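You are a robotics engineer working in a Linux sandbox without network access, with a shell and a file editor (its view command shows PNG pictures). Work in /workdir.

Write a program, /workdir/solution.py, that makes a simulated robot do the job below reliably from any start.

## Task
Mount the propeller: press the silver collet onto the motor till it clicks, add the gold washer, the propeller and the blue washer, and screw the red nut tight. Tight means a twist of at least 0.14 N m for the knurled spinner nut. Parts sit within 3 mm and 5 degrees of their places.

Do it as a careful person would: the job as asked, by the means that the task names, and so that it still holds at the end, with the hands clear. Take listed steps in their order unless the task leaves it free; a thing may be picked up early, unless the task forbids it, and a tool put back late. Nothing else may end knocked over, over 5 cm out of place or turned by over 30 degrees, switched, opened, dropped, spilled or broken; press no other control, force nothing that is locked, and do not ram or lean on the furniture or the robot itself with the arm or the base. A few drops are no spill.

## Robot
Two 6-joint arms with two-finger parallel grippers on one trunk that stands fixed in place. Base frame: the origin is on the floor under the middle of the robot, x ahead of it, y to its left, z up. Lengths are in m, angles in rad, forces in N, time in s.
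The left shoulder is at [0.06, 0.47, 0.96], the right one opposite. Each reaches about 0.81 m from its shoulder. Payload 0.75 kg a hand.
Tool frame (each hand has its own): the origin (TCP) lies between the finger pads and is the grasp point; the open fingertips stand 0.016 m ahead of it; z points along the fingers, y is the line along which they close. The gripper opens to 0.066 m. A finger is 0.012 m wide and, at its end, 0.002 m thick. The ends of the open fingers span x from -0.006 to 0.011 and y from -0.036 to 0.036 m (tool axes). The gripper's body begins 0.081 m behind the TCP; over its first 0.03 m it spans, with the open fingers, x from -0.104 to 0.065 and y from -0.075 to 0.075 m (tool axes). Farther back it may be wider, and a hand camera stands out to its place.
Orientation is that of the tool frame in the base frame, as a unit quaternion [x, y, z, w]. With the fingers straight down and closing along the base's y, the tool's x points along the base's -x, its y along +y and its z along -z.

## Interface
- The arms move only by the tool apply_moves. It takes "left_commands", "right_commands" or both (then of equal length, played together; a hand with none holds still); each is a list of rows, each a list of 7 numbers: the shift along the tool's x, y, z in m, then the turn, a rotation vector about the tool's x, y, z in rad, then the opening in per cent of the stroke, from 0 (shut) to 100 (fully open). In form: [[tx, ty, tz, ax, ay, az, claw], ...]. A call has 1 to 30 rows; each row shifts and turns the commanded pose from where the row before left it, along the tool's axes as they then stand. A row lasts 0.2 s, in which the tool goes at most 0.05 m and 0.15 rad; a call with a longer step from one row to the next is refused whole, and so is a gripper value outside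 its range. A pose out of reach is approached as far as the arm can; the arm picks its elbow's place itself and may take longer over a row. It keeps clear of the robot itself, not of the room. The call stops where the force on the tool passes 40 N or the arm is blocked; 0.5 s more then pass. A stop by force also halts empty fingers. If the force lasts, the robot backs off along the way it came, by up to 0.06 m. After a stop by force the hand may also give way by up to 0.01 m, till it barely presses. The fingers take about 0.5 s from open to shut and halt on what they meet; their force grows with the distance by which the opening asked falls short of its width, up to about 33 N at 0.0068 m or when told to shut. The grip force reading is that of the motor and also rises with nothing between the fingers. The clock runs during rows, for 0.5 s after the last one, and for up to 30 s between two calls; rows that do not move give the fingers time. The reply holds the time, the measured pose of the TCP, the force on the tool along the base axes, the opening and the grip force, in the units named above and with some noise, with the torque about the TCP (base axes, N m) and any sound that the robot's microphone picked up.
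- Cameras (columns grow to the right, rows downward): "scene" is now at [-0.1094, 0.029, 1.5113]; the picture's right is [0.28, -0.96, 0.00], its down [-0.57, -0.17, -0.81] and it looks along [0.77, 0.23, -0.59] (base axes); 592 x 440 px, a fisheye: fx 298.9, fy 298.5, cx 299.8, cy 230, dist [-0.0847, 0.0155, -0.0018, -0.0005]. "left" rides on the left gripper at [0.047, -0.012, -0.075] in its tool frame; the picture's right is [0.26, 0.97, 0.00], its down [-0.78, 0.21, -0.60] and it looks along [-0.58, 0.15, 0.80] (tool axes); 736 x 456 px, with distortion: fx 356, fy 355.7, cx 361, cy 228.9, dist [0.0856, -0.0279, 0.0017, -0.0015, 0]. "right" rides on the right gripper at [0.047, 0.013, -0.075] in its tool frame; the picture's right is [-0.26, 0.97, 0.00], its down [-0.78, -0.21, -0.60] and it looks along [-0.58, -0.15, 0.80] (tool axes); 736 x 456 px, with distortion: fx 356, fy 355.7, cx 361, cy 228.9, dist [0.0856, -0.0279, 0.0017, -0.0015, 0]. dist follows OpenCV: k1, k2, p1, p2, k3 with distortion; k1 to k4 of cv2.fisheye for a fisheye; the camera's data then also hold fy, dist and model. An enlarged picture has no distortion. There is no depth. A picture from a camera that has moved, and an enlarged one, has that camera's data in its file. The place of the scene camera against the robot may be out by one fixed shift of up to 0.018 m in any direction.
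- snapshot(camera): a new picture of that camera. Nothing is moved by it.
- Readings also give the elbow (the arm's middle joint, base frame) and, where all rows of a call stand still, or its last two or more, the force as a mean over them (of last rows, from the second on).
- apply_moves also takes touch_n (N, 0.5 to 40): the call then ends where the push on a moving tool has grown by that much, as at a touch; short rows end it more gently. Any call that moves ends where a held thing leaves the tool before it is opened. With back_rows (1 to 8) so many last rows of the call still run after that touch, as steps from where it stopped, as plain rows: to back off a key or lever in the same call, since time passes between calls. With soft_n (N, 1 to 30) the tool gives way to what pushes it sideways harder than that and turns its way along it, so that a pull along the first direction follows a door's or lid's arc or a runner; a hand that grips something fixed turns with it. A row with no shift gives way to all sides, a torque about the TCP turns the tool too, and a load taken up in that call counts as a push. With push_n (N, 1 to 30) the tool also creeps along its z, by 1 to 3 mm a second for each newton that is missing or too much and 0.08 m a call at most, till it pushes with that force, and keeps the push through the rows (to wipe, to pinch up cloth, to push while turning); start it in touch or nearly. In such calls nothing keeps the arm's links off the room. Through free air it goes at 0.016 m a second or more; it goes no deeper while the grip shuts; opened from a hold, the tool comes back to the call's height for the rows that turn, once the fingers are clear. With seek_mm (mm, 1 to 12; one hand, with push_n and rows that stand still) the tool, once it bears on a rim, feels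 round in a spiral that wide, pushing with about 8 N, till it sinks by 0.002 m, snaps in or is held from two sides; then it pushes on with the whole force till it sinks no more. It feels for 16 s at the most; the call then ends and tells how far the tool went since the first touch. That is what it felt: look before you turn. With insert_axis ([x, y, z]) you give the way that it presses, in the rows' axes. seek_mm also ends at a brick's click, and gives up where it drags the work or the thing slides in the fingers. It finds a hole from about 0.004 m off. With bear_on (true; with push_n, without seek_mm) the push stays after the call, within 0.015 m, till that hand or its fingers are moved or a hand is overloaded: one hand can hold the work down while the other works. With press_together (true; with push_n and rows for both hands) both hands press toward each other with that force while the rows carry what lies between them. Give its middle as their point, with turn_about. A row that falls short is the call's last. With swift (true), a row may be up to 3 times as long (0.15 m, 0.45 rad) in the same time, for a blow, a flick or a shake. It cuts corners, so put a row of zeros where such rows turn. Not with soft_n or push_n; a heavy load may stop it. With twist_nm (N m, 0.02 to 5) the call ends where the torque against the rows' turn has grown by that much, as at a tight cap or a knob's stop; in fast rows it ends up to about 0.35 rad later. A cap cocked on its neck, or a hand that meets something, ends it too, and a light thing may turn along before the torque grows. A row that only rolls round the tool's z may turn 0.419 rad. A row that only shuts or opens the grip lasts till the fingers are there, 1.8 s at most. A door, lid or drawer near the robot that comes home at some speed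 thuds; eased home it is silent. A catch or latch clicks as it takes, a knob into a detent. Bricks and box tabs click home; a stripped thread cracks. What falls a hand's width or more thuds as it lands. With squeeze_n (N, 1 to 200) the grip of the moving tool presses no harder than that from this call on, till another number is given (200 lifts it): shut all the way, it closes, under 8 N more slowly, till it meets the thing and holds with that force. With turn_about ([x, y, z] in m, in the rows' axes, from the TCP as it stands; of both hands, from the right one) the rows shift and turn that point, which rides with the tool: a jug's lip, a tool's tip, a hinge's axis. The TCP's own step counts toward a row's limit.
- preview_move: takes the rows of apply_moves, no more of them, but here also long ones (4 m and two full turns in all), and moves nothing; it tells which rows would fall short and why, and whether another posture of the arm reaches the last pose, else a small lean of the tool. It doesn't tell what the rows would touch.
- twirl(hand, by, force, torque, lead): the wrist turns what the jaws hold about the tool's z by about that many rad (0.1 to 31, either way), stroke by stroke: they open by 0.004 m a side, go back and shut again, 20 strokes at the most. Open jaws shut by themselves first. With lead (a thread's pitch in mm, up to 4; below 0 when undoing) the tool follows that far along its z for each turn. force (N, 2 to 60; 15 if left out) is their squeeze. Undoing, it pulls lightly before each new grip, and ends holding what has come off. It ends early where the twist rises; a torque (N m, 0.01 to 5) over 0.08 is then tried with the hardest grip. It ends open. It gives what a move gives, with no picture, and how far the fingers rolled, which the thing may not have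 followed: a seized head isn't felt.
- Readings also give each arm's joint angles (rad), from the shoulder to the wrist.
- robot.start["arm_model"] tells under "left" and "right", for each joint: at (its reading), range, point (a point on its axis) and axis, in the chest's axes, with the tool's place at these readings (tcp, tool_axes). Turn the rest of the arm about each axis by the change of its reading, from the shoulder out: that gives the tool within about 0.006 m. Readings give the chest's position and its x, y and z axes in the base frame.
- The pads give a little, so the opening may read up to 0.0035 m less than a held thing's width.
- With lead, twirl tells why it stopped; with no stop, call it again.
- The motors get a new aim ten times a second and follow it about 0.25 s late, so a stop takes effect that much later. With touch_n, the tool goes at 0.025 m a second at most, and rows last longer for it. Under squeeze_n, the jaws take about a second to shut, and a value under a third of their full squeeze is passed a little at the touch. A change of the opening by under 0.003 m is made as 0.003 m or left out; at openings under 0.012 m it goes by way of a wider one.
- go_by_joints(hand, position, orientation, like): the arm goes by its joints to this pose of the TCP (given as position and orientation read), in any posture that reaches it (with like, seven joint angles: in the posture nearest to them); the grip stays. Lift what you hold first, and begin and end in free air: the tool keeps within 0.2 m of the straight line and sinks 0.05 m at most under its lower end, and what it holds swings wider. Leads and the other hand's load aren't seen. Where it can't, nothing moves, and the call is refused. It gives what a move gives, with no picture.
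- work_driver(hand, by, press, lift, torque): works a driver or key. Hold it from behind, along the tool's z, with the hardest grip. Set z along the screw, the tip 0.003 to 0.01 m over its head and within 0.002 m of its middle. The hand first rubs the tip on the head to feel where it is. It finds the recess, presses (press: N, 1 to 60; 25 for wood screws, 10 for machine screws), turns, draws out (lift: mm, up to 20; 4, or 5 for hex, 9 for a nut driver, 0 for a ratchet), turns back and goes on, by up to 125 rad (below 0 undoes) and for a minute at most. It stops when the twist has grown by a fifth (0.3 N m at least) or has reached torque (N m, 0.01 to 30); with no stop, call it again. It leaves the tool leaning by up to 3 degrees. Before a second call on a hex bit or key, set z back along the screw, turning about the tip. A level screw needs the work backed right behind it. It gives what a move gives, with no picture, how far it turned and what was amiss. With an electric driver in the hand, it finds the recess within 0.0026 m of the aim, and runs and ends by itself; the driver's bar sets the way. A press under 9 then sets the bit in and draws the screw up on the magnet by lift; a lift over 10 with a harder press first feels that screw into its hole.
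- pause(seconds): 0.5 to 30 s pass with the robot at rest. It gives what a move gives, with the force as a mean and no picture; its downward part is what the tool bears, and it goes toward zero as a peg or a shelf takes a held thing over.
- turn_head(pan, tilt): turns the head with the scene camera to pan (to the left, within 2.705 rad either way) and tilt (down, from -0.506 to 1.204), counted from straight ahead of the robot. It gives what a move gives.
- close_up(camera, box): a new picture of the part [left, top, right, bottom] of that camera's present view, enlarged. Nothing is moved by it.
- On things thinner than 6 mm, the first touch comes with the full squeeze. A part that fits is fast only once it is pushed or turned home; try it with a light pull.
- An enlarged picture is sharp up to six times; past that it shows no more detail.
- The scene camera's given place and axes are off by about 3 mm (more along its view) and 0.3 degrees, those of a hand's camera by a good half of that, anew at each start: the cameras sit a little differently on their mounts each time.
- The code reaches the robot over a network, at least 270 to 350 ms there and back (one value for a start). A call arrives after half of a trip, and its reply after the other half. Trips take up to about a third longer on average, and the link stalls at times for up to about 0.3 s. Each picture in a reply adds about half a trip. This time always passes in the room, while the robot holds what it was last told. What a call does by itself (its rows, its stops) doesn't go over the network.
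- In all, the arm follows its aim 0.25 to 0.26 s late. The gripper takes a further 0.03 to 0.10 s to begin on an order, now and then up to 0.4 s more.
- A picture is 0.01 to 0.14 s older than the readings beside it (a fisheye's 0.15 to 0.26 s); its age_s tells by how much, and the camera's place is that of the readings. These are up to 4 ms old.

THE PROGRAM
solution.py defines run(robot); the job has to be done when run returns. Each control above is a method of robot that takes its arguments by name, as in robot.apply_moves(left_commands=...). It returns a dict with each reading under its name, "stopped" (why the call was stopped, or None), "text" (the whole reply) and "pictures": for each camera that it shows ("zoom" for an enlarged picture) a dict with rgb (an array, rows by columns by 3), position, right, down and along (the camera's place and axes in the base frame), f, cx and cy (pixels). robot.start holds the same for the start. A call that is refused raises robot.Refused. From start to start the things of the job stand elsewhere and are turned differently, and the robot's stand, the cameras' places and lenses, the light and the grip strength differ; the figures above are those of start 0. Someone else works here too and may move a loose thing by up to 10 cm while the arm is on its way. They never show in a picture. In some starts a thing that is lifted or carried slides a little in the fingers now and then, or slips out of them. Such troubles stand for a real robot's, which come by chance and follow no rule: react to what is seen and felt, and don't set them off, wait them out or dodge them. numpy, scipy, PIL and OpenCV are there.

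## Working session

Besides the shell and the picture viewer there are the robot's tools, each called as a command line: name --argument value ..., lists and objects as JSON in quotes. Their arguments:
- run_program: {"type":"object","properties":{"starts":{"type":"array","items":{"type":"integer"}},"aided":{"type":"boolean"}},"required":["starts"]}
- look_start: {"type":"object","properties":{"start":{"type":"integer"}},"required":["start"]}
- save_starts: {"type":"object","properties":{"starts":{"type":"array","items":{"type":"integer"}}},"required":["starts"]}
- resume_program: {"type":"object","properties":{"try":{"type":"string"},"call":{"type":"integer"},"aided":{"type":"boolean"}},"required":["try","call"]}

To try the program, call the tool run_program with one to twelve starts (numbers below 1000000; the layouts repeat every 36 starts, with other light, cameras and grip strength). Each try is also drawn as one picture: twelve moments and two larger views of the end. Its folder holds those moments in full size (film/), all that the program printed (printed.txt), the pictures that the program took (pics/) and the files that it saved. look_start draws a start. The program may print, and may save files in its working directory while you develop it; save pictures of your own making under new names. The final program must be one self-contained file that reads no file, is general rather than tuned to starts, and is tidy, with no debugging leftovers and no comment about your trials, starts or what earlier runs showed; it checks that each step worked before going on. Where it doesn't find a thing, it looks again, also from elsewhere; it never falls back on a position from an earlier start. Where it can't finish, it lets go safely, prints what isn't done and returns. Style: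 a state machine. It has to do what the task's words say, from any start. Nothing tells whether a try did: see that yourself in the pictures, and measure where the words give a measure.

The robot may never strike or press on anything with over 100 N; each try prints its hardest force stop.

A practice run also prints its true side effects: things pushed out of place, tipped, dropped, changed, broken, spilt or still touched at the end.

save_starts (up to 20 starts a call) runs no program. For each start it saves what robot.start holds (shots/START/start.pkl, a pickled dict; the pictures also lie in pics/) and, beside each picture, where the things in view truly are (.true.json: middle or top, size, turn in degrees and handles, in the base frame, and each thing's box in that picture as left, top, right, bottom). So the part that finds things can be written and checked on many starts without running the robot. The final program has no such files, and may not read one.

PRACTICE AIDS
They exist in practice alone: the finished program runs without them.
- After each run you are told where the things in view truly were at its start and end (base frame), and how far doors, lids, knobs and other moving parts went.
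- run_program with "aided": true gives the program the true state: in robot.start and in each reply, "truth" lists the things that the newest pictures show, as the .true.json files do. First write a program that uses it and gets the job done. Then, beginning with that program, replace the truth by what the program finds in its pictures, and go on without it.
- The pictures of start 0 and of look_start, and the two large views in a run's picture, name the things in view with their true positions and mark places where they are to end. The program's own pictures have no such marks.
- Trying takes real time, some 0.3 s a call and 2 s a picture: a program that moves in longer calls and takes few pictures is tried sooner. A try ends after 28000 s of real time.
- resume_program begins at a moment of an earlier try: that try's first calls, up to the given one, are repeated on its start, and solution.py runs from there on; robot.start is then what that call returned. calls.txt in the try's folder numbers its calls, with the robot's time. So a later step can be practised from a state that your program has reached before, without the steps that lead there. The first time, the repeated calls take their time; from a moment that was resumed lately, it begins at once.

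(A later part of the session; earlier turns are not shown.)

```bash
cd /workdir && cat src/00_head.py src/10_geometry.py src/55_arm.py src/60_eyes.py
```

```text
"""Mount a propeller: collet, gold washer, propeller, blue washer and spinner nut.

The head camera maps the bench.  The grain of the bench top in that map tells where a hand
camera truly is, which calibrates the soft arms.  Parts are located by fitting their outlines
to the pictures, on the bench, in the fingers and on the motor.  A state machine takes each
part through finding, picking, aligning, seating and checking, and then screws the nut tight.

Lengths are in metres and angles in radians; poses are 4 x 4 matrices in the base frame.
"""
import collections
import enum
import itertools
from dataclasses import dataclass

import cv2
import numpy as np
from scipy.optimize import least_squares
from scipy.spatial.distance import cdist
from scipy.spatial.transform import Rotation

MM = 0.001
DEG = np.pi / 180
UP = np.array([0.0, 0.0, 1.0])
BENCH_Z = 0.86
# The robot's own deck, between the bases of its arms.
DECK_Z, DECK_FRONT = 0.832, 0.18


# ---------------------------------------------------------------- geometry

def unit(v):
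    v = np.asarray(v, float)
    return v / (np.linalg.norm(v, axis=-1, keepdims=True) + 1e-12)


def norm(v):
    return np.linalg.norm(v, axis=-1)


def rot(vector):
    return Rotation.from_rotvec(vector).as_matrix()


def rotvec(matrix):
    return Rotation.from_matrix(matrix).as_rotvec()


def frame(position=(0.0, 0.0, 0.0), axes=np.eye(3)):
    """Pose, or stack of poses, from positions and rotation matrices."""
    position, axes = np.asarray(position, float), np.asarray(axes, float)
    pose = np.zeros(np.broadcast_shapes(position.shape[:-1], axes.shape[:-2]) + (4, 4))
    pose[..., :3, :3], pose[..., :3, 3], pose[..., 3, 3] = axes, position, 1.0
    return pose


def spin(axis, angle):
    """Pose, or stack of poses, that turns about the x, y or z axis (0, 1, 2)."""
    angle = np.asarray(angle, float)
    pose = np.broadcast_to(np.eye(4), angle.shape + (4, 4)).copy()
    i, j = (axis + 1) % 3, (axis + 2) % 3
    pose[..., i, i] = pose[..., j, j] = np.cos(angle)
    pose[..., j, i], pose[..., i, j] = np.sin(angle), -np.sin(angle)
    return pose


def inverse(pose):
    axes = np.swapaxes(pose[..., :3, :3], -1, -2)
    return frame(-(axes @ pose[..., :3, 3:])[..., 0], axes)


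def apply(pose, points):
    return np.asarray(points) @ pose[:3, :3].T + pose[:3, 3]


def shifted(pose, shift):
    return frame(pose[..., :3, 3] + shift, pose[..., :3, :3])


def nudged(pose, step):
    """The pose shifted by step[:3] and turned about its own origin by step[3:], in base axes."""
    return frame(pose[:3, 3] + step[:3], rot(step[3:]) @ pose[:3, :3])


def difference(pose, other):
    """The step that nudges `other` onto `pose`."""
    return np.r_[pose[:3, 3] - other[:3, 3], rotvec(pose[:3, :3] @ other[:3, :3].T)]


def angle_between(a, b):
    return np.arccos(np.clip(np.sum(unit(a) * unit(b), -1), -1, 1))


def grid(*ranges):
    return np.stack(np.meshgrid(*ranges, indexing="ij"), -1).reshape(-1, len(ranges))


def span(half, step):
    count = int(round(half / step))
    return step * np.arange(-count, count + 1)


def grounded(points):
    """What lies straight under the points: the bench top or, nearer by, the robot's deck."""
    x, y = points[..., 0], points[..., 1]
    return np.stack([x, y, np.where(x < DECK_FRONT, DECK_Z, BENCH_Z)], -1)


def altitude(points):
    return (points - grounded(points))[..., 2]


# ---------------------------------------------------------------- moving an arm

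FULL_OPENING = 66 * MM
# How far each joint yields to one newton metre.
GIVE = np.array([0.2, 0.19, 0.2, 0.65, 0.6, 2.0]) * DEG
SHOULDER_LIFT = np.eye(6)[1]


def softness(angles):
    """Each joint's sag under gravity and its play from friction, at (a stack of) joint angles."""
    pitch, elbow = angles[..., 1:2], angles[..., 2:3]
    load = (0.72 * np.sin(pitch) + 0.44 * np.sin(pitch + elbow) + 0.03) * SHOULDER_LIFT
    sag = np.array([0, 0, -0.45, 0, 0, 0]) - 1.25 * load
    play = np.array([0.12, 0.15, 0.35, 0.1, 0.2, 0.08]) + 0.6 * np.abs(load)
    return sag * DEG, play * DEG


class Interrupted(Exception):
    """A move did not get to its end."""


class Arm:
    """One arm: its readings, the joint angles that it is commanded to, and its moves.

    A soft joint rests short of its command by its sag under gravity, and by its play against
    the way it came.  Moves add both to the command.
    """

    def __init__(self, robot, side):
        self.robot, self.side = robot, side
        start = robot.start
        self.outward = 1 if side == "left" else -1
        self.shoulder = np.array(start["chest position"]) + (0.06, 0.47 * self.outward, 0.0)
        mount = inverse(self.read_pose(start)) @ View.of(start["pictures"][side]).pose
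        self.model = ArmModel(self.shoulder, mount)
        self.heard = ""
        self.note(start)
        self.aim, self.opening = None, FULL_OPENING
        self.home = solve(self.shoulder, frame((0.25, 0.58 * self.outward, 1.12)) @ spin(1, np.pi))

    def read_pose(self, reply):
        return frame(reply[self.side + "_position"],
                     Rotation.from_quat(reply[self.side + "_orientation"]).as_matrix())

    def note(self, reply):
        self.reply = reply
        self.angles = solve(self.shoulder, self.read_pose(reply))
        self.width = reply[self.side + "_gripper_width"]
        self.heard += str(reply.get("heard", ""))

    @property
    def pose(self):
        return self.model.tool(self.angles)

    @property
    def parked(self):
        return np.abs(self.angles - self.home).max() < 0.1

    @property
    def bears(self):
        """Whether the hand presses down on something."""
        return self.reply[self.side + "_ft_force"][2] > 9

    def raised(self, angles, height):
        """The same posture with the whole arm swung up at the shoulder, by so much at the hand."""
        reach = norm((forward(self.shoulder, angles)[:3, 3] - self.shoulder)[:2])
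        return angles - height / reach * SHOULDER_LIFT

    def send(self, steps, **options):
        rows = np.c_[steps, np.full(len(steps), 100 * self.opening / FULL_OPENING)]
        self.note(self.robot.apply_moves(**{self.side + "_commands": rows.tolist()}, **options))
        return self.reply["stopped"]

    def regain(self):
        """Set the commanded pose outright, where it is in doubt."""
        if self.aim is None:
            aim = self.angles + softness(self.angles)[0]
            pose = forward(self.shoulder, aim)
            quaternion = Rotation.from_matrix(pose[:3, :3]).as_quat()
            self.note(self.robot.go_by_joints(
                hand=self.side, position=pose[:3, 3].tolist(), orientation=quaternion.tolist(),
                like=list(self.reply[self.side + "_joint angles"])))
            self.aim = aim

    def command(self, aims, **options):
        """Command the joints through these angles; tells why it stopped, if so."""
        aims = np.vstack([np.linspace(start, end, self.rows_for(start, end, 1.0) + 1)[1:]
                          for start, end in zip([self.aim, *aims], aims)])
        for first in range(0, len(aims), 30):
            chunk = np.vstack([self.aim, aims[first:first + 30]])
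            poses = forward(self.shoulder, chunk)
            steps = inverse(poses[:-1]) @ poses[1:]
            stopped = self.send(np.c_[steps[:, :3, 3], rotvec(steps[:, :3, :3])], **options)
            self.aim = None if stopped else chunk[-1]
            if stopped:
                return stopped
        return None

    def aims_for(self, path, afresh, dwell=1):
        """The commands that take the joints through the angles of the path.

        Unless it starts afresh, a joint that goes on the way it came keeps the lead that it has.
        """
        if self.model.room(path).min() < min(self.model.room(self.angles), 0) - 0.12:
            raise Interrupted("the pose is out of reach")
        self.regain()
        path = np.vstack([self.angles, path])
        steps = np.diff(path, axis=0)
        way = np.sign(steps) * (np.abs(steps).sum(0) > 0.03 * DEG)
        way = np.vstack([way[:1], way])
        sag, play = softness(path)
        most = play[0] + 0.6 * DEG
        lead = np.clip(self.aim - self.angles - sag[0], -most, most) * (not afresh)
        aims = path + sag + np.where((way == 0) | (way * lead > play), lead, way * play)
        return np.vstack([aims, *[aims[-1]] * dwell])

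    def follow(self, path, afresh=False, dwell=1):
        stopped = self.command(self.aims_for(path, afresh, dwell))
        if stopped:
            raise Interrupted(stopped)

    def rows_for(self, start, end, speed):
        """How many rows a move in joint space needs at this share of the top speed."""
        poses = forward(self.shoulder, np.linspace(start, end, 13))
        steps = inverse(poses[:-1]) @ poses[1:]
        need = max(norm(steps[:, :3, 3]).max() / 0.045, norm(rotvec(steps[:, :3, :3])).max() / 0.14)
        return max(1, int(np.ceil(12 * need / speed)))

    def travel(self, waypoints, speed=0.55):
        """Go through the waypoints, straight in joint space."""
        path = []
        for start, end in zip([self.angles, *waypoints], waypoints):
            count = self.rows_for(start, end, speed) + 1
            t = np.arange(1, count + 1) / count
            share = t - 0.4 * np.sin(2 * np.pi * t) / (2 * np.pi)
            path.extend(start + share[:, None] * (end - start))
        self.follow(np.array(path), afresh=True)
        if np.abs(self.angles - path[-1]).max() > 5 * DEG:
            self.aim = None
            raise Interrupted("the arm fell short")

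    def glide(self, target, step=6 * MM, afresh=False):
        """Go along the straight line to the target pose."""
        start = self.pose
        change = difference(target, start)
        count = max(1, int(np.ceil(max(norm(change[:3]) / step, norm(change[3:]) / 0.05))))
        poses = np.array([nudged(start, change * k / count) for k in range(1, count + 1)])
        self.follow(self.model.angles(poses), afresh)

    def settle(self, target, sideways, upward, tries=5):
        """Creep up to the target pose in small corrections, but no lower than the hand can go."""
        for _ in range(tries):
            pose = self.pose
            error = difference(target, pose)
            level = abs(error[2]) < upward or self.bears
            if level and norm(error[:2]) < sideways and norm(error[3:]) < 1.5 * DEG:
                break
            error[2] *= not level
            moved = self.model.tool(self.angles + 1e-4 * np.eye(6))
            weights = 1 / np.r_[0.2 * MM, 0.2 * MM, 0.8 * MM, [0.5 * DEG] * 3]
            rows = np.array([difference(p, pose) for p in moved]).T / 1e-4 * weights[:, None]
            ease = np.array([0.5, 0.01 if level else 0.5, 0.5, 0.3, 0.3, 0.5]) * DEG
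            step = np.linalg.solve(rows.T @ rows + np.diag(ease ** -2), rows.T @ (error * weights))
            self.follow(self.angles + 0.8 * step[None], dwell=0)
        if self.bears:
            self.push(0, self.pose[:3, 3])

    def seek(self):
        """Go down and feel round, till what the hand holds has slipped on and sinks no more."""
        self.regain()
        lower = self.model.angles(shifted(self.pose, -10 * MM * UP))
        step = inverse(forward(self.shoulder, self.angles)) @ forward(self.shoulder, lower)
        self.aim = None
        self.send(np.zeros((2, 6)), push_n=6, seek_mm=6, insert_axis=unit(step[:3, 3]).tolist())

    def push(self, force, point):
        """Bear straight up (below zero: down) at the point, by the joints' springs alone."""
        self.regain()
        moved = self.model.tool(self.angles + 1e-4 * np.eye(6)) @ inverse(self.pose)
        torques = force * (moved[:, 2] @ np.r_[point, 1] - point[2]) / 1e-4
        sag, play = softness(self.angles)
        aim = self.angles + sag + GIVE * torques + play * np.tanh(torques / 0.3)
        return self.command(np.linspace(self.aim, aim, 5)[[1, 2, 3, 4, 4]])

    def grip(self, opening, squeeze=200):
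        self.opening = opening
        if self.send(np.zeros((1, 6)), squeeze_n=squeeze):
            self.aim = None

    def withdraw(self, opening):
        """Open the fingers so far, and draw them up and away."""
        self.grip(opening)
        self.travel([self.raised(self.angles, 55 * MM)], speed=0.25)


# ---------------------------------------------------------------- looking

DECK_SPOTS = grid(np.arange(-0.1, DECK_FRONT - 10 * MM, 2 * MM), span(0.32, 2 * MM))


class Eyes:
    """Takes pictures and gives them their true camera poses."""

    TILE = 98

    def __init__(self, robot):
        self.robot = robot
        robot.turn_head(pan=0.1, tilt=0.85)
        robot.pause(seconds=0.5)
        self.woods, self.corrections = {}, {"scene": np.eye(4)}
        self.wide = self.snapshot("scene")
        self.map = None

    def snapshot(self, camera):
        view = View.of(self.robot.snapshot(camera=camera)["pictures"][camera])
        view.wood = view.find_wood()
        if view.wood is None:
            view.wood = self.woods.get(camera, TYPICAL_WOOD)
        self.woods[camera] = view.wood
        return view

    def close_up(self, camera, wide, centre, size):
        size = np.array(size, float)
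        low = np.clip(centre - size / 2, 0, np.array(wide.rgb.shape[1::-1]) - size)
        reply = self.robot.close_up(camera=camera, box=[*low.tolist(), *(low + size).tolist()])
        view = View.of(reply["pictures"]["zoom"])
        view.pose, view.wood = self.corrections[camera] @ view.pose, self.woods[camera]
        return view

    def survey(self):
        """Map the bench anew with the head camera."""
        pixels = self.wide.project(grid([0.22, 0.45, 0.72], [-0.45, 0.05, 0.58], [BENCH_Z]))
        low, high = pixels.min(0) + self.TILE / 2, pixels.max(0) - self.TILE / 2
        centres = grid(np.linspace(low[0], high[0], 4), np.linspace(low[1], high[1], 2))
        tiles = [self.close_up("scene", self.wide, c, (self.TILE, self.TILE)) for c in centres]
        woods = [w for w in (tile.find_wood() for tile in tiles) if w is not None]
        if woods:
            self.woods["scene"] = np.median(woods, 0)
        for tile in tiles:
            tile.wood = self.woods["scene"]
        self.map = BenchMap(tiles)

    def correct_head(self, step):
        self.corrections["scene"] = nudged(self.map.camera, step) @ inverse(self.map.camera)
        for view in (self.wide, *self.map.tiles):
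            view.pose = self.corrections["scene"] @ view.pose
        self.map = BenchMap(self.map.tiles)

    def from_head(self, point, arm=None):
        """An enlarged picture of the point; the given arm's hand may be in the way."""
        view = self.close_up("scene", self.wide, self.wide.project(point), (self.TILE, self.TILE))
        view.hand = arm and (arm.pose, arm.width)
        return view

    def deck(self, colour):
        """An enlarged picture of the robot's own deck.  Parts glare from straight above, so
        whatever stands out from the plain deck counts as having the given colour."""
        pixels = self.wide.project(grounded(DECK_SPOTS))
        low, high = pixels.min(0), pixels.max(0)
        view = self.close_up("scene", self.wide, (low + high) / 2, high - low + 20)
        tones = view.tones()
        view.maps[colour] = np.clip(2 * norm(tones - np.median(tones, (0, 1))) - 1, 0, 1)
        return view

    def around_hand(self, arm):
        """A hand camera's picture.  If it shows enough bench, the arm's model learns from it."""
        view = self.snapshot(arm.side)
        read = view.pose
        arm.angles = solve(arm.shoulder, read @ inverse(arm.model.mount))
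        view.pose = arm.model.camera(arm.angles)
        view.placed = bool(self.map.place(view, False) or self.map.place(view, True))
        if view.placed:
            arm.model.learn(arm.angles, view.pose)
        self.corrections[arm.side] = view.pose @ inverse(read)
        view.hand = (arm.pose, arm.width)
        return view

    def from_hand(self, arm, point, breadth=0.11):
        """An enlarged picture of the point, about so wide there."""
        wide = self.around_hand(arm)
        size = np.clip(breadth / wide.pixel_size(point), 150, 600)
        view = self.close_up(arm.side, wide, wide.project(point), (size, 0.62 * size))
        view.hand, view.placed = wide.hand, wide.placed
        return view
```

```bash
cd /workdir && sed -n 1,330p src/80_job.py
```

```text
# ---------------------------------------------------------------- the job

ORDER = (COLLET, GOLD, PROPELLER, BLUE, NUT)
BOSS_TOP, SHAFT_TIP = 102 * MM, 118 * MM
STUD_TIP = BOSS_TOP + COLLET.height
SEATS = dict(zip(ORDER, BOSS_TOP + np.array([0, 5, 18, 30, 35]) * MM))
TIPS = {shape: SHAFT_TIP if shape is COLLET else STUD_TIP for shape in ORDER}
HOVER = 22 * MM
# Tool poses for calibrating the left arm (x, y, z, lean, roll); mirrored for the right one.
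CALIBRATION = ((0.33, 0.30, 1.07, 0.0, -0.5), (0.36, 0.08, 1.06, 0.3, 0.6),
               (0.43, -0.02, 1.07, 0.55, -0.9), (0.47, 0.22, 1.05, 0.5, -2.0))
# Where, from the motor, the head camera looks for parts, and the hand cameras for one it misses.
BENCH_SPOTS = grid(np.arange(-0.2, 0.15, 2 * MM), np.arange(-0.42, 0.42, 2 * MM))
SWEEP_SPOTS = ((0.09, 0.0), (-0.06, -0.08), (-0.06, 0.08), (0.0, -0.18), (0.0, 0.2),
               (-0.05, -0.34), (-0.05, 0.34), (0.12, -0.2), (0.12, 0.2))
MOST_VISITS = 15


class State(enum.Enum):
    CALIBRATE = enum.auto()
    SURVEY = enum.auto()
    INSPECT = enum.auto()
    SCOUR = enum.auto()
    SWEEP = enum.auto()
    CHOOSE = enum.auto()
    SWING = enum.auto()
    PICK = enum.auto()
    SET_DOWN = enum.auto()
    ALIGN = enum.auto()
    SEAT = enum.auto()
    PRESS = enum.auto()
    ENGAGE = enum.auto()
    RELEASE = enum.auto()
    CHECK = enum.auto()
    REACH = enum.auto()
    SCREW = enum.auto()
    TIGHTEN = enum.auto()
    RECOVER = enum.auto()
    GIVE_UP = enum.auto()
    DONE = enum.auto()


class Job:
    """The state machine.  Each state is a method that returns the next state."""

    def __init__(self, robot):
        self.robot = robot
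        self.arms = [Arm(robot, side) for side in ("left", "right")]
        self.eyes = Eyes(robot)
        self.motor = self.block = None
        # By part: its pose on the bench, the poses at which it may lie, its pose on the motor.
        self.loose, self.leads, self.mounted = {}, collections.defaultdict(list), {}
        # The part in work; `grasp` is the tool's pose in its frame for as long as it is carried.
        self.part = self.planner = self.plan = self.grasp = None
        self.failures, self.misses = [], 0
        self.clicked = self.tight = False
        self.wrench = self.nut = None
        self.visits = collections.Counter()

    def run(self, state=State.CALIBRATE):
        while state is not State.DONE:
            self.visits[state, len(self.mounted)] += 1
            if self.tries(state) > MOST_VISITS:
                state = State.GIVE_UP
            state = self.step(state)

    def step(self, state):
        try:
            return getattr(self, state.name.lower())()
        except (Interrupted, self.robot.Refused, np.linalg.LinAlgError) as trouble:
            print(f"{state.name} was interrupted: {trouble}")
            return State.DONE if state is State.GIVE_UP else State.RECOVER

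    def tries(self, state):
        return self.visits[state, len(self.mounted)]

    # ---- shared helpers

    @property
    def wanted(self):
        return [shape for shape in ORDER if shape not in self.mounted]

    @property
    def stack(self):
        return [(MOTOR, self.motor), *self.mounted.items()]

    def room(self, without=None):
        guessed = [(shape, leads[0][0]) for shape, leads in self.leads.items() if leads]
        things = [*self.mounted.items(), *self.loose.items(), *guessed]
        if self.nut is not None:
            things.append((NUT, self.nut))
        return Room(self.motor, self.block, [t for t in things if t[0] is not without])

    def on_motor(self, height):
        return shifted(self.motor, height * UP)

    def go(self, arm, angles):
        """Take the arm to these joint angles, once the other one is out of the way."""
        self.park(*(other for other in self.arms if other is not arm))
        load = None if self.grasp is None else apply(inverse(self.grasp), bulk(self.part))[::3]
        arm.travel(self.room().route(arm, angles, load))

    def park(self, *arms):
        for arm in arms:
            if not arm.parked:
                arm.travel([arm.home] if self.motor is None else self.room().route(arm, arm.home))

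    # ---- finding things

    def calibrate(self):
        """Find out where the cameras and the hands truly are, and where the motor stands."""
        self.park(*self.arms)
        self.eyes.survey()
        bench, shots = self.eyes.map, []
        for arm in self.arms:
            for x, y, z, lean, roll in CALIBRATION:
                position = np.array([x, y * arm.outward, z])
                heading = np.arctan2(*(position - arm.shoulder)[1::-1])
                roll = roll * arm.outward + 0.4 * np.sin(2 * (self.tries(State.CALIBRATE) - 1))
                arm.travel([solve(arm.shoulder, frame(position) @ spin(2, heading)
                                  @ spin(1, np.pi - lean) @ spin(2, roll))])
                view = self.eyes.snapshot(arm.side)
                angles = solve(arm.shoulder, view.pose @ inverse(arm.model.mount))
                matches = bench.place(view, True)
                if matches:
                    rays, spots = matches
                    shots.append((arm.model, angles, view.pose, rays, rays_to(bench.camera, spots)))
            self.park(arm)
        if any(sum(shot[0] is arm.model for shot in shots) < 2 for arm in self.arms):
            return State.CALIBRATE
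        correction, poses = calibrate(bench.camera, [arm.model for arm in self.arms], shots)
        self.eyes.correct_head(correction)
        for (model, angles, *_), pose in zip(shots, poses):
            model.sightings.append((angles, pose))
        bench = self.eyes.map
        spots = grid(np.arange(0.26, 0.62, 2 * MM), np.arange(-0.32, 0.45, 2 * MM))
        fits = [fit(bench.tiles, MOTOR, pose, leeway((2, 2, 0.01), 0))
                for pose in search(bench.top, MOTOR, spots, 2)]
        fits = [found for found in fits if found.convincing]
        if not fits:
            return State.CALIBRATE
        self.motor = best_of(fits).pose
        return self.take_stock()

    def survey(self):
        self.park(*self.arms)
        self.eyes.survey()
        return self.take_stock()

    def take_stock(self):
        """Keep the parts that the new map shows unmoved, and search it for the others."""
        if PROPELLER in self.mounted:
            hub = self.mounted[PROPELLER]
            self.mounted[PROPELLER] = with_blades(self.eyes.from_head(hub[:3, 3]), hub)
        bench = self.eyes.map
        spots, spread = self.motor[:2, 3] + BENCH_SPOTS, leeway(0.7, 1.5)
        for shape in self.wanted:
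            pose = self.loose.pop(shape, None)
            if pose is not None and fit(bench.tiles, shape, pose, spread, self.stack).convincing:
                self.loose[shape] = pose
            else:
                self.leads[shape] = self.leads_in(bench.top, bench.tiles, shape, spots)
        return State.INSPECT

    def leads_in(self, top, views, shape, spots):
        """Poses at which the part may lie, the likeliest first, each with a view that shows it."""
        spots = spots[norm(spots - self.motor[:2, 3]) > 26 * MM]
        leads = []
        for pose in search(top, shape, spots, 12 if shape is COLLET else 3):
            found = fit(views, shape, pose, leeway((2, 2, 0.01), (4, 4, 5)), self.stack)
            alone = look_up(top, top.colour("wood"), halo(top, shape, found.pose)).mean()
            failed = sum(norm(tool[:3, 3] - found.pose[:3, 3]) < 25 * MM for tool in self.failures)
            view = min(views, key=lambda v: v.off_centre(pose[:3, 3]))
            leads.append((found.score * (0.5 + alone ** 2) * 0.7 ** failed, found.pose, view))
        leads.sort(key=lambda lead: -lead[0])
        return [(pose, view) for promise, pose, view in leads[:7] if promise > 0.15 * leads[0][0]]

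    def look_at(self, point, seen_from, without=None):
        """Bring a hand camera to see the point from another side; gives that arm, or None."""
        arm, angles = viewpoint(self.arms, self.room(without), point, seen_from)
        if arm:
            arm.opening = FULL_OPENING
            self.go(arm, angles)
        return arm

    def identify(self, shape):
        """Look closely at each lead, until one of them is surely the part; gives the best fit."""
        best = Fit(np.eye(4))
        while self.leads[shape] and best.score < 0.14:
            pose, view = self.leads[shape].pop(0)
            middle = apply(pose, shape.middle)
            arm = self.look_at(middle, view.eye, shape)
            if arm:
                views = [view, self.eyes.from_hand(arm, middle, 0.14)]
                best = best_of([best, triangulate(views, shape, pose, self.motor, self.stack)])
        return best

    def inspect(self):
        for shape in self.wanted:
            found = self.identify(shape)
            if found.score > 0.09:
                self.loose[shape], self.leads[shape] = levelled(found.pose), []
                if shape is BLUE and found.pose[2, 3] > BENCH_Z + 14 * MM:
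                    self.block = find_block(self.eyes.map.top, found.pose)
        if self.wanted[0] in self.loose:
            self.misses = 0
            return State.CHOOSE
        self.misses += 1
        return {1: State.CHECK, 2: State.SCOUR}.get(self.misses % 6, State.SWEEP)

    def scour(self):
        """Search the robot's own deck, onto which a dropped part may have bounced."""
        self.park(*self.arms)
        shape = self.wanted[0]
        view = self.eyes.deck(shape.colour)
        self.leads[shape] = self.leads_in(view, [view], shape, DECK_SPOTS)[:2]
        return State.INSPECT

    def sweep(self):
        """Search one more stretch of the bench with a hand camera."""
        shape = self.wanted[0]
        offset = SWEEP_SPOTS[(self.tries(State.SWEEP) - 1) % len(SWEEP_SPOTS)]
        point = self.motor[:3, 3] + (*offset, 0)
        arm = self.look_at(point, self.eyes.wide.eye)
        if arm:
            top = self.eyes.around_hand(arm).from_above(point[:2] - 0.2, (500, 500), 0.8 * MM)
            spots = point[:2] + grid(span(0.13, 2 * MM), span(0.13, 2 * MM))
            self.leads[shape] = self.leads_in(top, [top], shape, spots)[:2]
        return State.INSPECT

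    # ---- moving a part

    def nut_in_the_way(self):
        """Whether the nut lies on the propeller, or where the mounted blades will cover it."""
        if NUT not in self.loose:
            return False
        nut = apply(self.loose[NUT], NUT.skin[0])
        return (cdist(nut, apply(self.loose[PROPELLER], bulk(PROPELLER))).min() < 6 * MM
                or norm(nut.mean(0) - self.motor[:3, 3]) < 0.1)

    def plan_for(self, shape, aside=False):
        """Plan to mount the part, or just to lay it aside; tells whether there is a way."""
        self.part, pose = shape, self.loose[shape]
        seat, rise = self.on_motor(SEATS[shape]), TIPS[shape] + HOVER - SEATS[shape]
        self.planner = Planner(self.arms, shape, seat, rise, self.room(shape), self.eyes.wide.eye,
                               self.failures)
        self.plan = Plan(np.inf) if aside else self.planner.direct(pose)
        if self.plan.cost > RELAY_COST:
            relayed = self.planner.by_relay(pose, self.rests())
            self.plan = min(self.plan, relayed, key=lambda plan: plan.cost)
        return self.plan.arm is not None

    def rests(self):
        return free_rests(self.eyes.map.top, self.planner.room, self.part)

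    def choose(self):
        shape = self.wanted[0]
        if shape is PROPELLER and self.nut_in_the_way() and self.plan_for(NUT, aside=True):
            return State.PICK
        self.plan_for(shape)
        may_swing = PROPELLER in self.mounted and self.tries(State.SWING) < 3
        if may_swing and self.plan.cost > SWING_COST:
            return State.SWING
        if self.plan.arm is not None:
            return State.PICK
        del self.loose[shape]
        return State.SURVEY

    def swing(self):
        """Push the mounted propeller round, if that opens a better way to the next part."""
        propeller, least, best = self.mounted[PROPELLER], self.plan.cost - 4, None
        for turn in np.array([-50, 50, -85, 85]) * DEG:
            self.mounted[PROPELLER] = propeller @ spin(2, turn)
            self.plan_for(self.part)
            arm, path = blade_push(self.arms, self.room(PROPELLER), propeller, turn)
            if arm and self.plan.cost < least:
                least, best = self.plan.cost, (arm, path)
        self.mounted[PROPELLER] = propeller
        if best is None:
            return State.CHOOSE
        arm, path = best
        arm.opening = 0
        self.go(arm, arm.raised(path[0], 50 * MM))
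        arm.travel([path[0]], speed=0.2)
        arm.follow(path[1:])
        arm.withdraw(0)
        return State.SURVEY

    def pick(self):
        arm, shape, pose = self.plan.arm, self.part, self.plan.origin
        middle, out = apply(pose, shape.middle), way_out(pose, self.planner.room)
        arm.opening = self.plan.grip.opening
        self.go(arm, arm.model.angles(shifted(pose @ self.plan.grasp, out)))
        view = self.eyes.from_hand(arm, middle, 0.09)
        if view.off_centre(middle) > 0.3:
            arm.glide(shifted(pose @ self.plan.grasp, 0.45 * out))
            view = self.eyes.from_hand(arm, middle, 0.09)
        found = fit([view], shape, pose, leeway((1.5, 1.5, 0.7), 1.5), self.stack)
        del self.loose[shape]
        target = found.pose @ self.plan.grasp
        self.failures.append(target)
        if not found.convincing:
            return State.SURVEY
        arm.glide(shifted(target, 0.35 * out))
        arm.settle(shifted(target, 0.35 * out), 1.5 * MM, 4 * MM)
        arm.glide(shifted(target, 1.0 * MM * UP), 4 * MM)
        arm.settle(target, 1.2 * MM, 1.6 * MM)
        arm.grip(0)
        if arm.width > self.plan.grip.width + 0.8 * MM:
            # The fingers have caught the wider step below their place.
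            arm.grip(self.plan.grip.opening)
            arm.settle(shifted(target, 2.5 * MM * found.pose[:3, 2]), 1.0 * MM, 1.6 * MM)
            arm.grip(0)
        if self.holding():
            arm.glide(shifted(arm.pose, out))
        if not self.holding():
            return State.RECOVER
        self.failures.pop()
        self.grasp = self.plan.grasp
        return State.ALIGN if self.plan.relay is None else State.SET_DOWN

    def holding(self):
        return self.plan.grip.fits(self.plan.arm.width)

    def held_pose(self):
        return self.plan.arm.pose @ inverse(self.grasp)

    def measure_grasp(self):
```

```bash
cd /workdir && sed -n 331,600p src/80_job.py; cat src/75_wrench.py
```

```text
        """Look at the part in the fingers; tells whether it was seen there."""
        if not self.holding():
            raise Interrupted("the part has slipped out")
        arm, shape = self.plan.arm, self.part
        views = [self.eyes.from_hand(arm, apply(self.held_pose(), shape.middle), 0.09),
                 self.eyes.from_head(apply(self.held_pose(), shape.middle), arm)]
        found = in_fingers(views, shape, self.held_pose(), arm.pose, self.stack)
        if found.support > 0.1:
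            self.grasp = inverse(found.pose) @ arm.pose
        return found.support > 0.1

    def set_down(self):
        """Lay the part on the bench: where it was planned, or on any free spot, or where it was."""
        plan, arm = self.plan, self.plan.arm
        rest = plan.origin
        for rests in ([] if plan.relay is None else [plan.relay], self.rests()):
            landing = self.planner.landing(plan, self.grasp, rests)
            if landing is not None:
                rest = landing
                break
        self.go(arm, arm.model.angles(shifted(rest @ self.grasp, LIFT * UP)))
        self.measure_grasp()
        arm.glide(shifted(rest @ self.grasp, 8 * MM * UP))
        arm.glide(shifted(rest @ self.grasp, -1.5 * MM * UP), 2 * MM)
        arm.push(-3, self.held_pose()[:3, 3])
        self.grasp = None
        arm.withdraw(plan.grip.opening)
        return State.SURVEY

    # ---- putting it on the motor

    def tool_for(self, height):
        """The tool's pose that holds the part upright on the motor's axis at this height."""
        heading = self.held_pose()[:3, 0]
        return self.on_motor(height) @ spin(2, np.arctan2(heading[1], heading[0])) @ self.grasp

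    def height(self):
        return self.held_pose()[2, 3] - BENCH_Z

    def off_axis(self):
        return norm((self.held_pose() - self.motor)[:2, 3])

    def align(self):
        """Bring the part over the motor, from the side that suits, and see how it is held."""
        arm, grip, room, before = self.plan.arm, self.plan.grip, self.room(), self.grasp
        costs = self.planner.mounting(arm, self.grasp)
        if self.part is PROPELLER:
            # The blades had better not cover the parts that are still to come.
            blades = np.array([apply(self.motor @ turn, BLADES) for turn in AROUND])
            for pose in self.loose.values():
                gaps = norm((blades - pose[:3, 3])[..., :2]).min(1)
                costs = costs + np.maximum(3 - gaps / 0.04, 0) ** 2
        tools = self.planner.seat @ AROUND @ self.grasp
        _, index = cheapest(costs, lambda k: closeness(room, arm, tools[k], grip, 10 * MM))
        if index is None:
            return State.SET_DOWN
        self.go(arm, arm.model.angles(shifted(tools[index], self.planner.rise * UP)))
        if not self.measure_grasp():
            return State.SET_DOWN
        swing = angle_between(before[2, :3], self.grasp[2, :3])
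        return State.ALIGN if swing > 8 * DEG else State.SEAT

    def is_on(self):
        """Whether the held part is on the motor's axis, and down over its tip."""
        return (self.height() < TIPS[self.part] - 2 * MM and self.off_axis() < 4.5 * MM
                and angle_between(self.held_pose()[:3, 2], UP) < 22 * DEG)

    def seat(self):
        """Feel the part onto the shaft or the stud, and down as far as it goes."""
        arm, shape, tip = self.plan.arm, self.part, TIPS[self.part]
        arm.heard = ""
        arm.glide(self.tool_for(tip + 8 * MM), 4 * MM)
        arm.settle(self.tool_for(tip + 7 * MM), 1.1 * MM, 5 * MM)
        arm.seek()
        if not self.is_on():
            return self.lift_off()
        if shape is NUT:
            return State.ENGAGE
        if shape is not COLLET:
            # A ring that tips over in the fingers also lets the hand sink, so it has to be seen.
            trusted = self.measure_grasp() or self.tries(State.SEAT) > 2
            if not (trusted and self.is_on()):
                return self.lift_off()
        for _ in range(2):
            if self.height() > SEATS[shape] + 5 * MM and self.holding():
                arm.glide(self.tool_for(self.height()), afresh=True)
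                arm.seek()
        return State.PRESS if shape is COLLET else State.RELEASE

    def lift_off(self):
        """Draw the part up from the motor, to try once more."""
        arm, rise = self.plan.arm, TIPS[self.part] + 12 * MM - self.height()
        arm.glide(shifted(arm.pose, rise * UP), 4 * MM, afresh=True)
        return State.SET_DOWN if self.tries(State.SEAT) % 4 == 0 else State.ALIGN

    def is_fast(self):
        """Whether the held part stays where it is under a light pull."""
        arm, before = self.plan.arm, self.held_pose()[:3, 3]
        arm.push(6, before)
        fast = self.held_pose()[2, 3] - before[2] < 2.5 * MM
        arm.push(0, before)
        return fast

    def press(self):
        """Press the collet down, harder and harder, until it clicks."""
        arm = self.plan.arm
        arm.glide(self.tool_for(self.height() - MM), afresh=True)
        for force in (8, 13, 17, 21, 25, 29, 33):
            if "snap" in arm.heard or arm.push(-force, self.held_pose()[:3, 3]):
                break
        arm.push(0, self.held_pose()[:3, 3])
        self.clicked = "snap" in arm.heard or "click" in arm.heard or self.is_fast()
        return State.RELEASE if self.clicked else self.lift_off()

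    def engage(self):
        """Turn the nut, lightly pressed on, as far as this grasp allows, to start its thread."""
        arm, grip = self.plan.arm, self.plan.grip
        axis = frame(self.held_pose()[:3, 3])
        turns = axis @ spin(2, -np.arange(0, 100, 4) * DEG) @ inverse(axis)
        offset = (axis - self.motor)[:3, 3] * (1, 1, 0)
        upright = shifted(self.tool_for(self.height() - 3 * MM), offset)
        path = arm.model.angles(turns @ upright)
        easy = arm.model.room(path) > min(arm.model.room(path[0]), 0.02)
        easy &= self.room().clearance(arm, path, grip.width, grip.opening) > 0
        easy[1:] &= np.abs(np.diff(path, axis=0)).max(1) < 15 * DEG
        easy[0] = True
        arm.command(arm.aims_for(path[np.cumprod(easy) > 0], True))
        return State.RELEASE

    def release(self):
        self.plan.arm.regain()
        self.grasp = None
        self.plan.arm.withdraw(self.plan.grip.opening)
        return State.CHECK

    def seat_of(self, shape):
        """Where the part belongs, given how high the one below it was seen to sit."""
        below = ORDER[ORDER.index(shape) - 1]
        lift = self.mounted[below][2, 3] - BENCH_Z - SEATS[below] if below in self.mounted else 0
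        return self.on_motor(SEATS[shape] + lift)

    def check(self):
        """See whether the next part sits on the motor: from the head and, in doubt, from a hand."""
        shape = self.wanted[0]
        seat, rise = self.seat_of(shape), TIPS[shape] - SEATS[shape]
        middle = apply(seat, shape.middle)
        self.park(*self.arms)
        views = [self.eyes.from_head(middle)]
        found = on_axis(views, shape, seat, rise, self.stack)
        if not found.convincing and self.tries(State.CHECK) % 2 == 0:
            arm = self.look_at(middle, views[0].eye)
            views = [self.eyes.from_hand(arm, middle)] if arm else views
            found = on_axis(views, shape, seat, rise, self.stack)
        self.nut = None
        if not found.convincing:
            return State.SURVEY
        self.loose.pop(shape, None)
        self.leads[shape] = []
        seated = (found.pose[2, 3] - seat[2, 3] < (3.5 if shape is NUT else 2.5) * MM
                  and angle_between(found.pose[:3, 2], UP) < 5 * DEG)
        if shape is NUT and not (seated and self.tight):
            self.nut, self.tight = self.on_motor(found.pose[2, 3] - BENCH_Z), False
            return State.REACH
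        if not seated or not self.clicked:
            self.loose[shape] = found.pose
            return State.CHOOSE
        self.mounted[shape] = found.pose
        self.failures.clear()
        print(f"The {shape.name} is mounted.")
        if self.wanted:
            return State.SURVEY
        self.park(*self.arms)
        return State.DONE

    # ---- screwing the nut down

    def reach(self):
        """Choose how to turn the nut, and put the open fingers round it."""
        swept = [(PROPELLER, self.mounted[PROPELLER] @ turn) for turn in AROUND[:18:2]]
        self.wrench = Wrench.best(self.arms, Room(self.motor, None, swept), self.seat_of(NUT))
        if self.wrench is None:
            return State.GIVE_UP
        arm, angles = self.wrench.arm, self.wrench.angles(self.nut, 0.0)
        arm.opening = Wrench.OPENING + 9 * MM
        self.go(arm, arm.raised(angles, 60 * MM))
        arm.travel([angles], speed=0.2)
        arm.settle(self.nut @ self.wrench.grasp, 2 * MM, 2.5 * MM)
        return State.SCREW if self.measure_nut() else State.RECOVER

    def measure_nut(self):
        """Look at the nut between the open fingers; tells whether it was seen there."""
        arm, middle = self.wrench.arm, apply(self.nut, NUT.middle)
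        views = [self.eyes.from_hand(arm, middle, 0.09), self.eyes.from_head(middle, arm)]
        found = on_axis(views, NUT, self.seat_of(NUT), STUD_TIP - SEATS[NUT], self.stack)
        if found.convincing:
            self.nut = self.on_motor(found.pose[2, 3] - BENCH_Z)
        return found.convincing

    def thread_left(self):
        return self.nut[2, 3] - self.seat_of(NUT)[2, 3]

    def screw(self):
        """Run the nut down in whole strokes with a light grip, until it is near its seat."""
        wrench = self.wrench
        advance = PITCH * wrench.sweep / (2 * np.pi)
        strokes = int(min(self.thread_left() - 2.6 * MM, 3 * PITCH) / advance)
        if strokes < 1:
            return State.TIGHTEN
        for _ in range(strokes):
            wrench.take(10)
            wrench.move(self.nut, wrench.sweep)
            self.nut = shifted(self.nut, -advance * UP)
            wrench.back(self.nut)
        return State.SCREW if self.measure_nut() else State.RECOVER

    def tighten(self):
        """Turn on in pieces until the nut holds back; then grip anew and measure the twist."""
        wrench, held_back, proofs = self.wrench, False, 0
        coarse_steps = np.linspace(0, wrench.sweep, int(wrench.sweep / (27 * DEG)) + 2)[1:]
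        wrench.tare(self.nut)
        for _ in range(int((self.thread_left() / PITCH + 1) * 2 * np.pi / wrench.sweep) + 4):
            proving, proofs = held_back, proofs + held_back
            early = proofs < 3 and self.tries(State.TIGHTEN) == 1
            wanted = FULL_TWIST if proving and early else FAIR_TWIST
            steps = FINE_STEPS if proving else coarse_steps
            twist, held_back = wrench.wring(self.nut, steps, wanted)
            if proving and twist > wanted:
                print(f"The nut withstands a twist of {twist:.2f} N m.")
                self.tight = True
                wrench.arm.withdraw(Wrench.OPENING + 9 * MM)
                return State.CHECK
            lowered = min(PITCH * wrench.done / (2 * np.pi), max(self.thread_left(), 0))
            self.nut = shifted(self.nut, -lowered * UP)
            wrench.back(self.nut)
        return State.SCREW if self.measure_nut() else State.RECOVER

    # ---- when something goes wrong

    def recover(self):
        """Go on with the part if it is still in the fingers; else get clear and look again."""
        if self.grasp is not None:
            arm = self.plan.arm
            arm.grip(0)
            on_shaft = self.off_axis() < 3 * MM and self.height() < TIPS[self.part]
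            if self.holding() and not on_shaft:
                arm.travel([arm.raised(arm.angles, 25 * MM)], speed=0.25)
                mounts = self.plan.relay is None and self.tries(State.RECOVER) % 3 > 0
                return State.ALIGN if mounts else State.SET_DOWN
            self.grasp = None
        for arm in self.arms:
            if not arm.parked:
                arm.withdraw(min(max(arm.opening, arm.width + 12 * MM), FULL_OPENING))
        return State.CALIBRATE if self.motor is None else State.CHECK

    def give_up(self):
        print("Not mounted:", ", ".join(shape.name for shape in self.wanted))
        if self.grasp is not None and self.holding():
            self.set_down()
        self.grasp = None
        self.recover()
        self.park(*self.arms)
        return State.DONE


def run(robot):
    Job(robot).run()


# ---------------------------------------------------------------- turning the nut

PITCH = 1.25 * MM
# The nut has to take 0.14 N m.  The twist is reckoned from the motors, hence the margins: the
# first is aimed at, and the second will do where the fingers keep slipping below that.
FULL_TWIST, FAIR_TWIST = 0.25, 0.2
FINE_STEPS = np.arange(1, 7) * 6 * DEG


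class Wrench:
    """An arm that turns the nut by strokes: clockwise with shut fingers, and back with open ones.

    The hand goes round the nut at a lean, as it seldom reaches straight above it.  The fingers
    pinch at `grasp` (the tool's pose in the frame of the nut) when a stroke begins.
    """

    OPENING = 41 * MM

    def __init__(self, arm, grasp, sweep):
        self.arm, self.grasp, self.sweep = arm, grasp, sweep
        self.done, self.droop, self.friction = 0.0, np.zeros(3), 0.0

    @classmethod
    def best(cls, arms, room, nut):
        """The wrench with the longest easy stroke and the most upright hand; or None."""
        step, best, most = 5 * DEG, None, 0.0
        turns = spin(2, np.arange(72) * step)
        for arm, grip in itertools.product(arms, grips(range(-50, 51, 10), (10, 30, 0))):
            tools = nut @ turns @ grip.pose
            angles, higher = arm.model.angles(tools), arm.model.angles(shifted(tools, 15 * MM * UP))
            easy = np.minimum(arm.model.room(angles), arm.model.room(higher)) > 0.12
            easy &= np.abs(np.roll(angles, 1, 0) - angles).max(1) < 3 * step
            if easy.sum() * step <= most:
                continue
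            easy[easy] = room.clearance(arm, angles[easy], grip.width, grip.opening) > 5 * MM
            runs = np.cumprod([np.roll(easy, k) for k in range(72)], 0).sum(0)
            sweep = (runs.max() - 1) * step
            if sweep * np.cos(grip.lean) > most:
                most = sweep * np.cos(grip.lean)
                best = cls(arm, turns[runs.argmax()] @ grip.pose, sweep)
        return best

    def angles(self, nut, turn):
        """The joint angles at so far into the stroke."""
        return self.arm.model.angles(shifted(nut @ spin(2, -turn) @ self.grasp, self.droop))

    def move(self, nut, end):
        """Go round the nut to so far into the stroke."""
        count = max(int(np.ceil(abs(end - self.done) / 0.125)), 2)
        self.arm.follow(self.angles(nut, np.linspace(self.done, end, count + 1)[1:]), afresh=True)
        self.done = end

    def take(self, squeeze):
        self.arm.grip(0, squeeze)
        if abs(self.arm.width - 2 * NUT.radius) > 6 * MM:
            raise Interrupted("the fingers missed the nut")

    def back(self, nut):
        """Open and go back to where a stroke begins, learning how far the hand droops there."""
        self.arm.grip(self.OPENING)
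        self.move(nut, 0.0)
        error = (nut @ self.grasp - self.arm.pose)[:3, 3]
        self.droop = np.clip(self.droop + (0.3, 0.3, 0.5) * error, -8 * MM, 8 * MM)

    def torque(self):
        """The torque about the nut's axis that holds the hand back, with the joints' friction."""
        reply, side = self.arm.reply, self.arm.side
        lever = -self.arm.pose[:3, :3] @ PINCH
        return reply[side + "_wrist_torque"][2] + np.cross(lever, reply[side + "_ft_force"])[2]

    def tare(self, nut):
        """Measure the joints' friction in a short stroke with open fingers."""
        torques = []
        for end in FINE_STEPS[1:5]:
            self.move(nut, end)
            torques.append(self.torque())
        self.friction = np.median(torques)
        self.back(nut)

    def wring(self, nut, ends, wanted):
        """Turn with the full grip, piece by piece, until the nut takes the wanted twist or the
        fingers begin to roll off it.  Gives the last twist, and whether the nut held back."""
        self.take(200)
        centre = apply(self.arm.pose, PINCH)
        for end in ends:
            self.move(nut, end)
            twist = self.torque() - self.friction
            if twist > wanted or norm((apply(self.arm.pose, PINCH) - centre)[:2]) > 5 * MM:
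                return twist, True
        return twist, False
```

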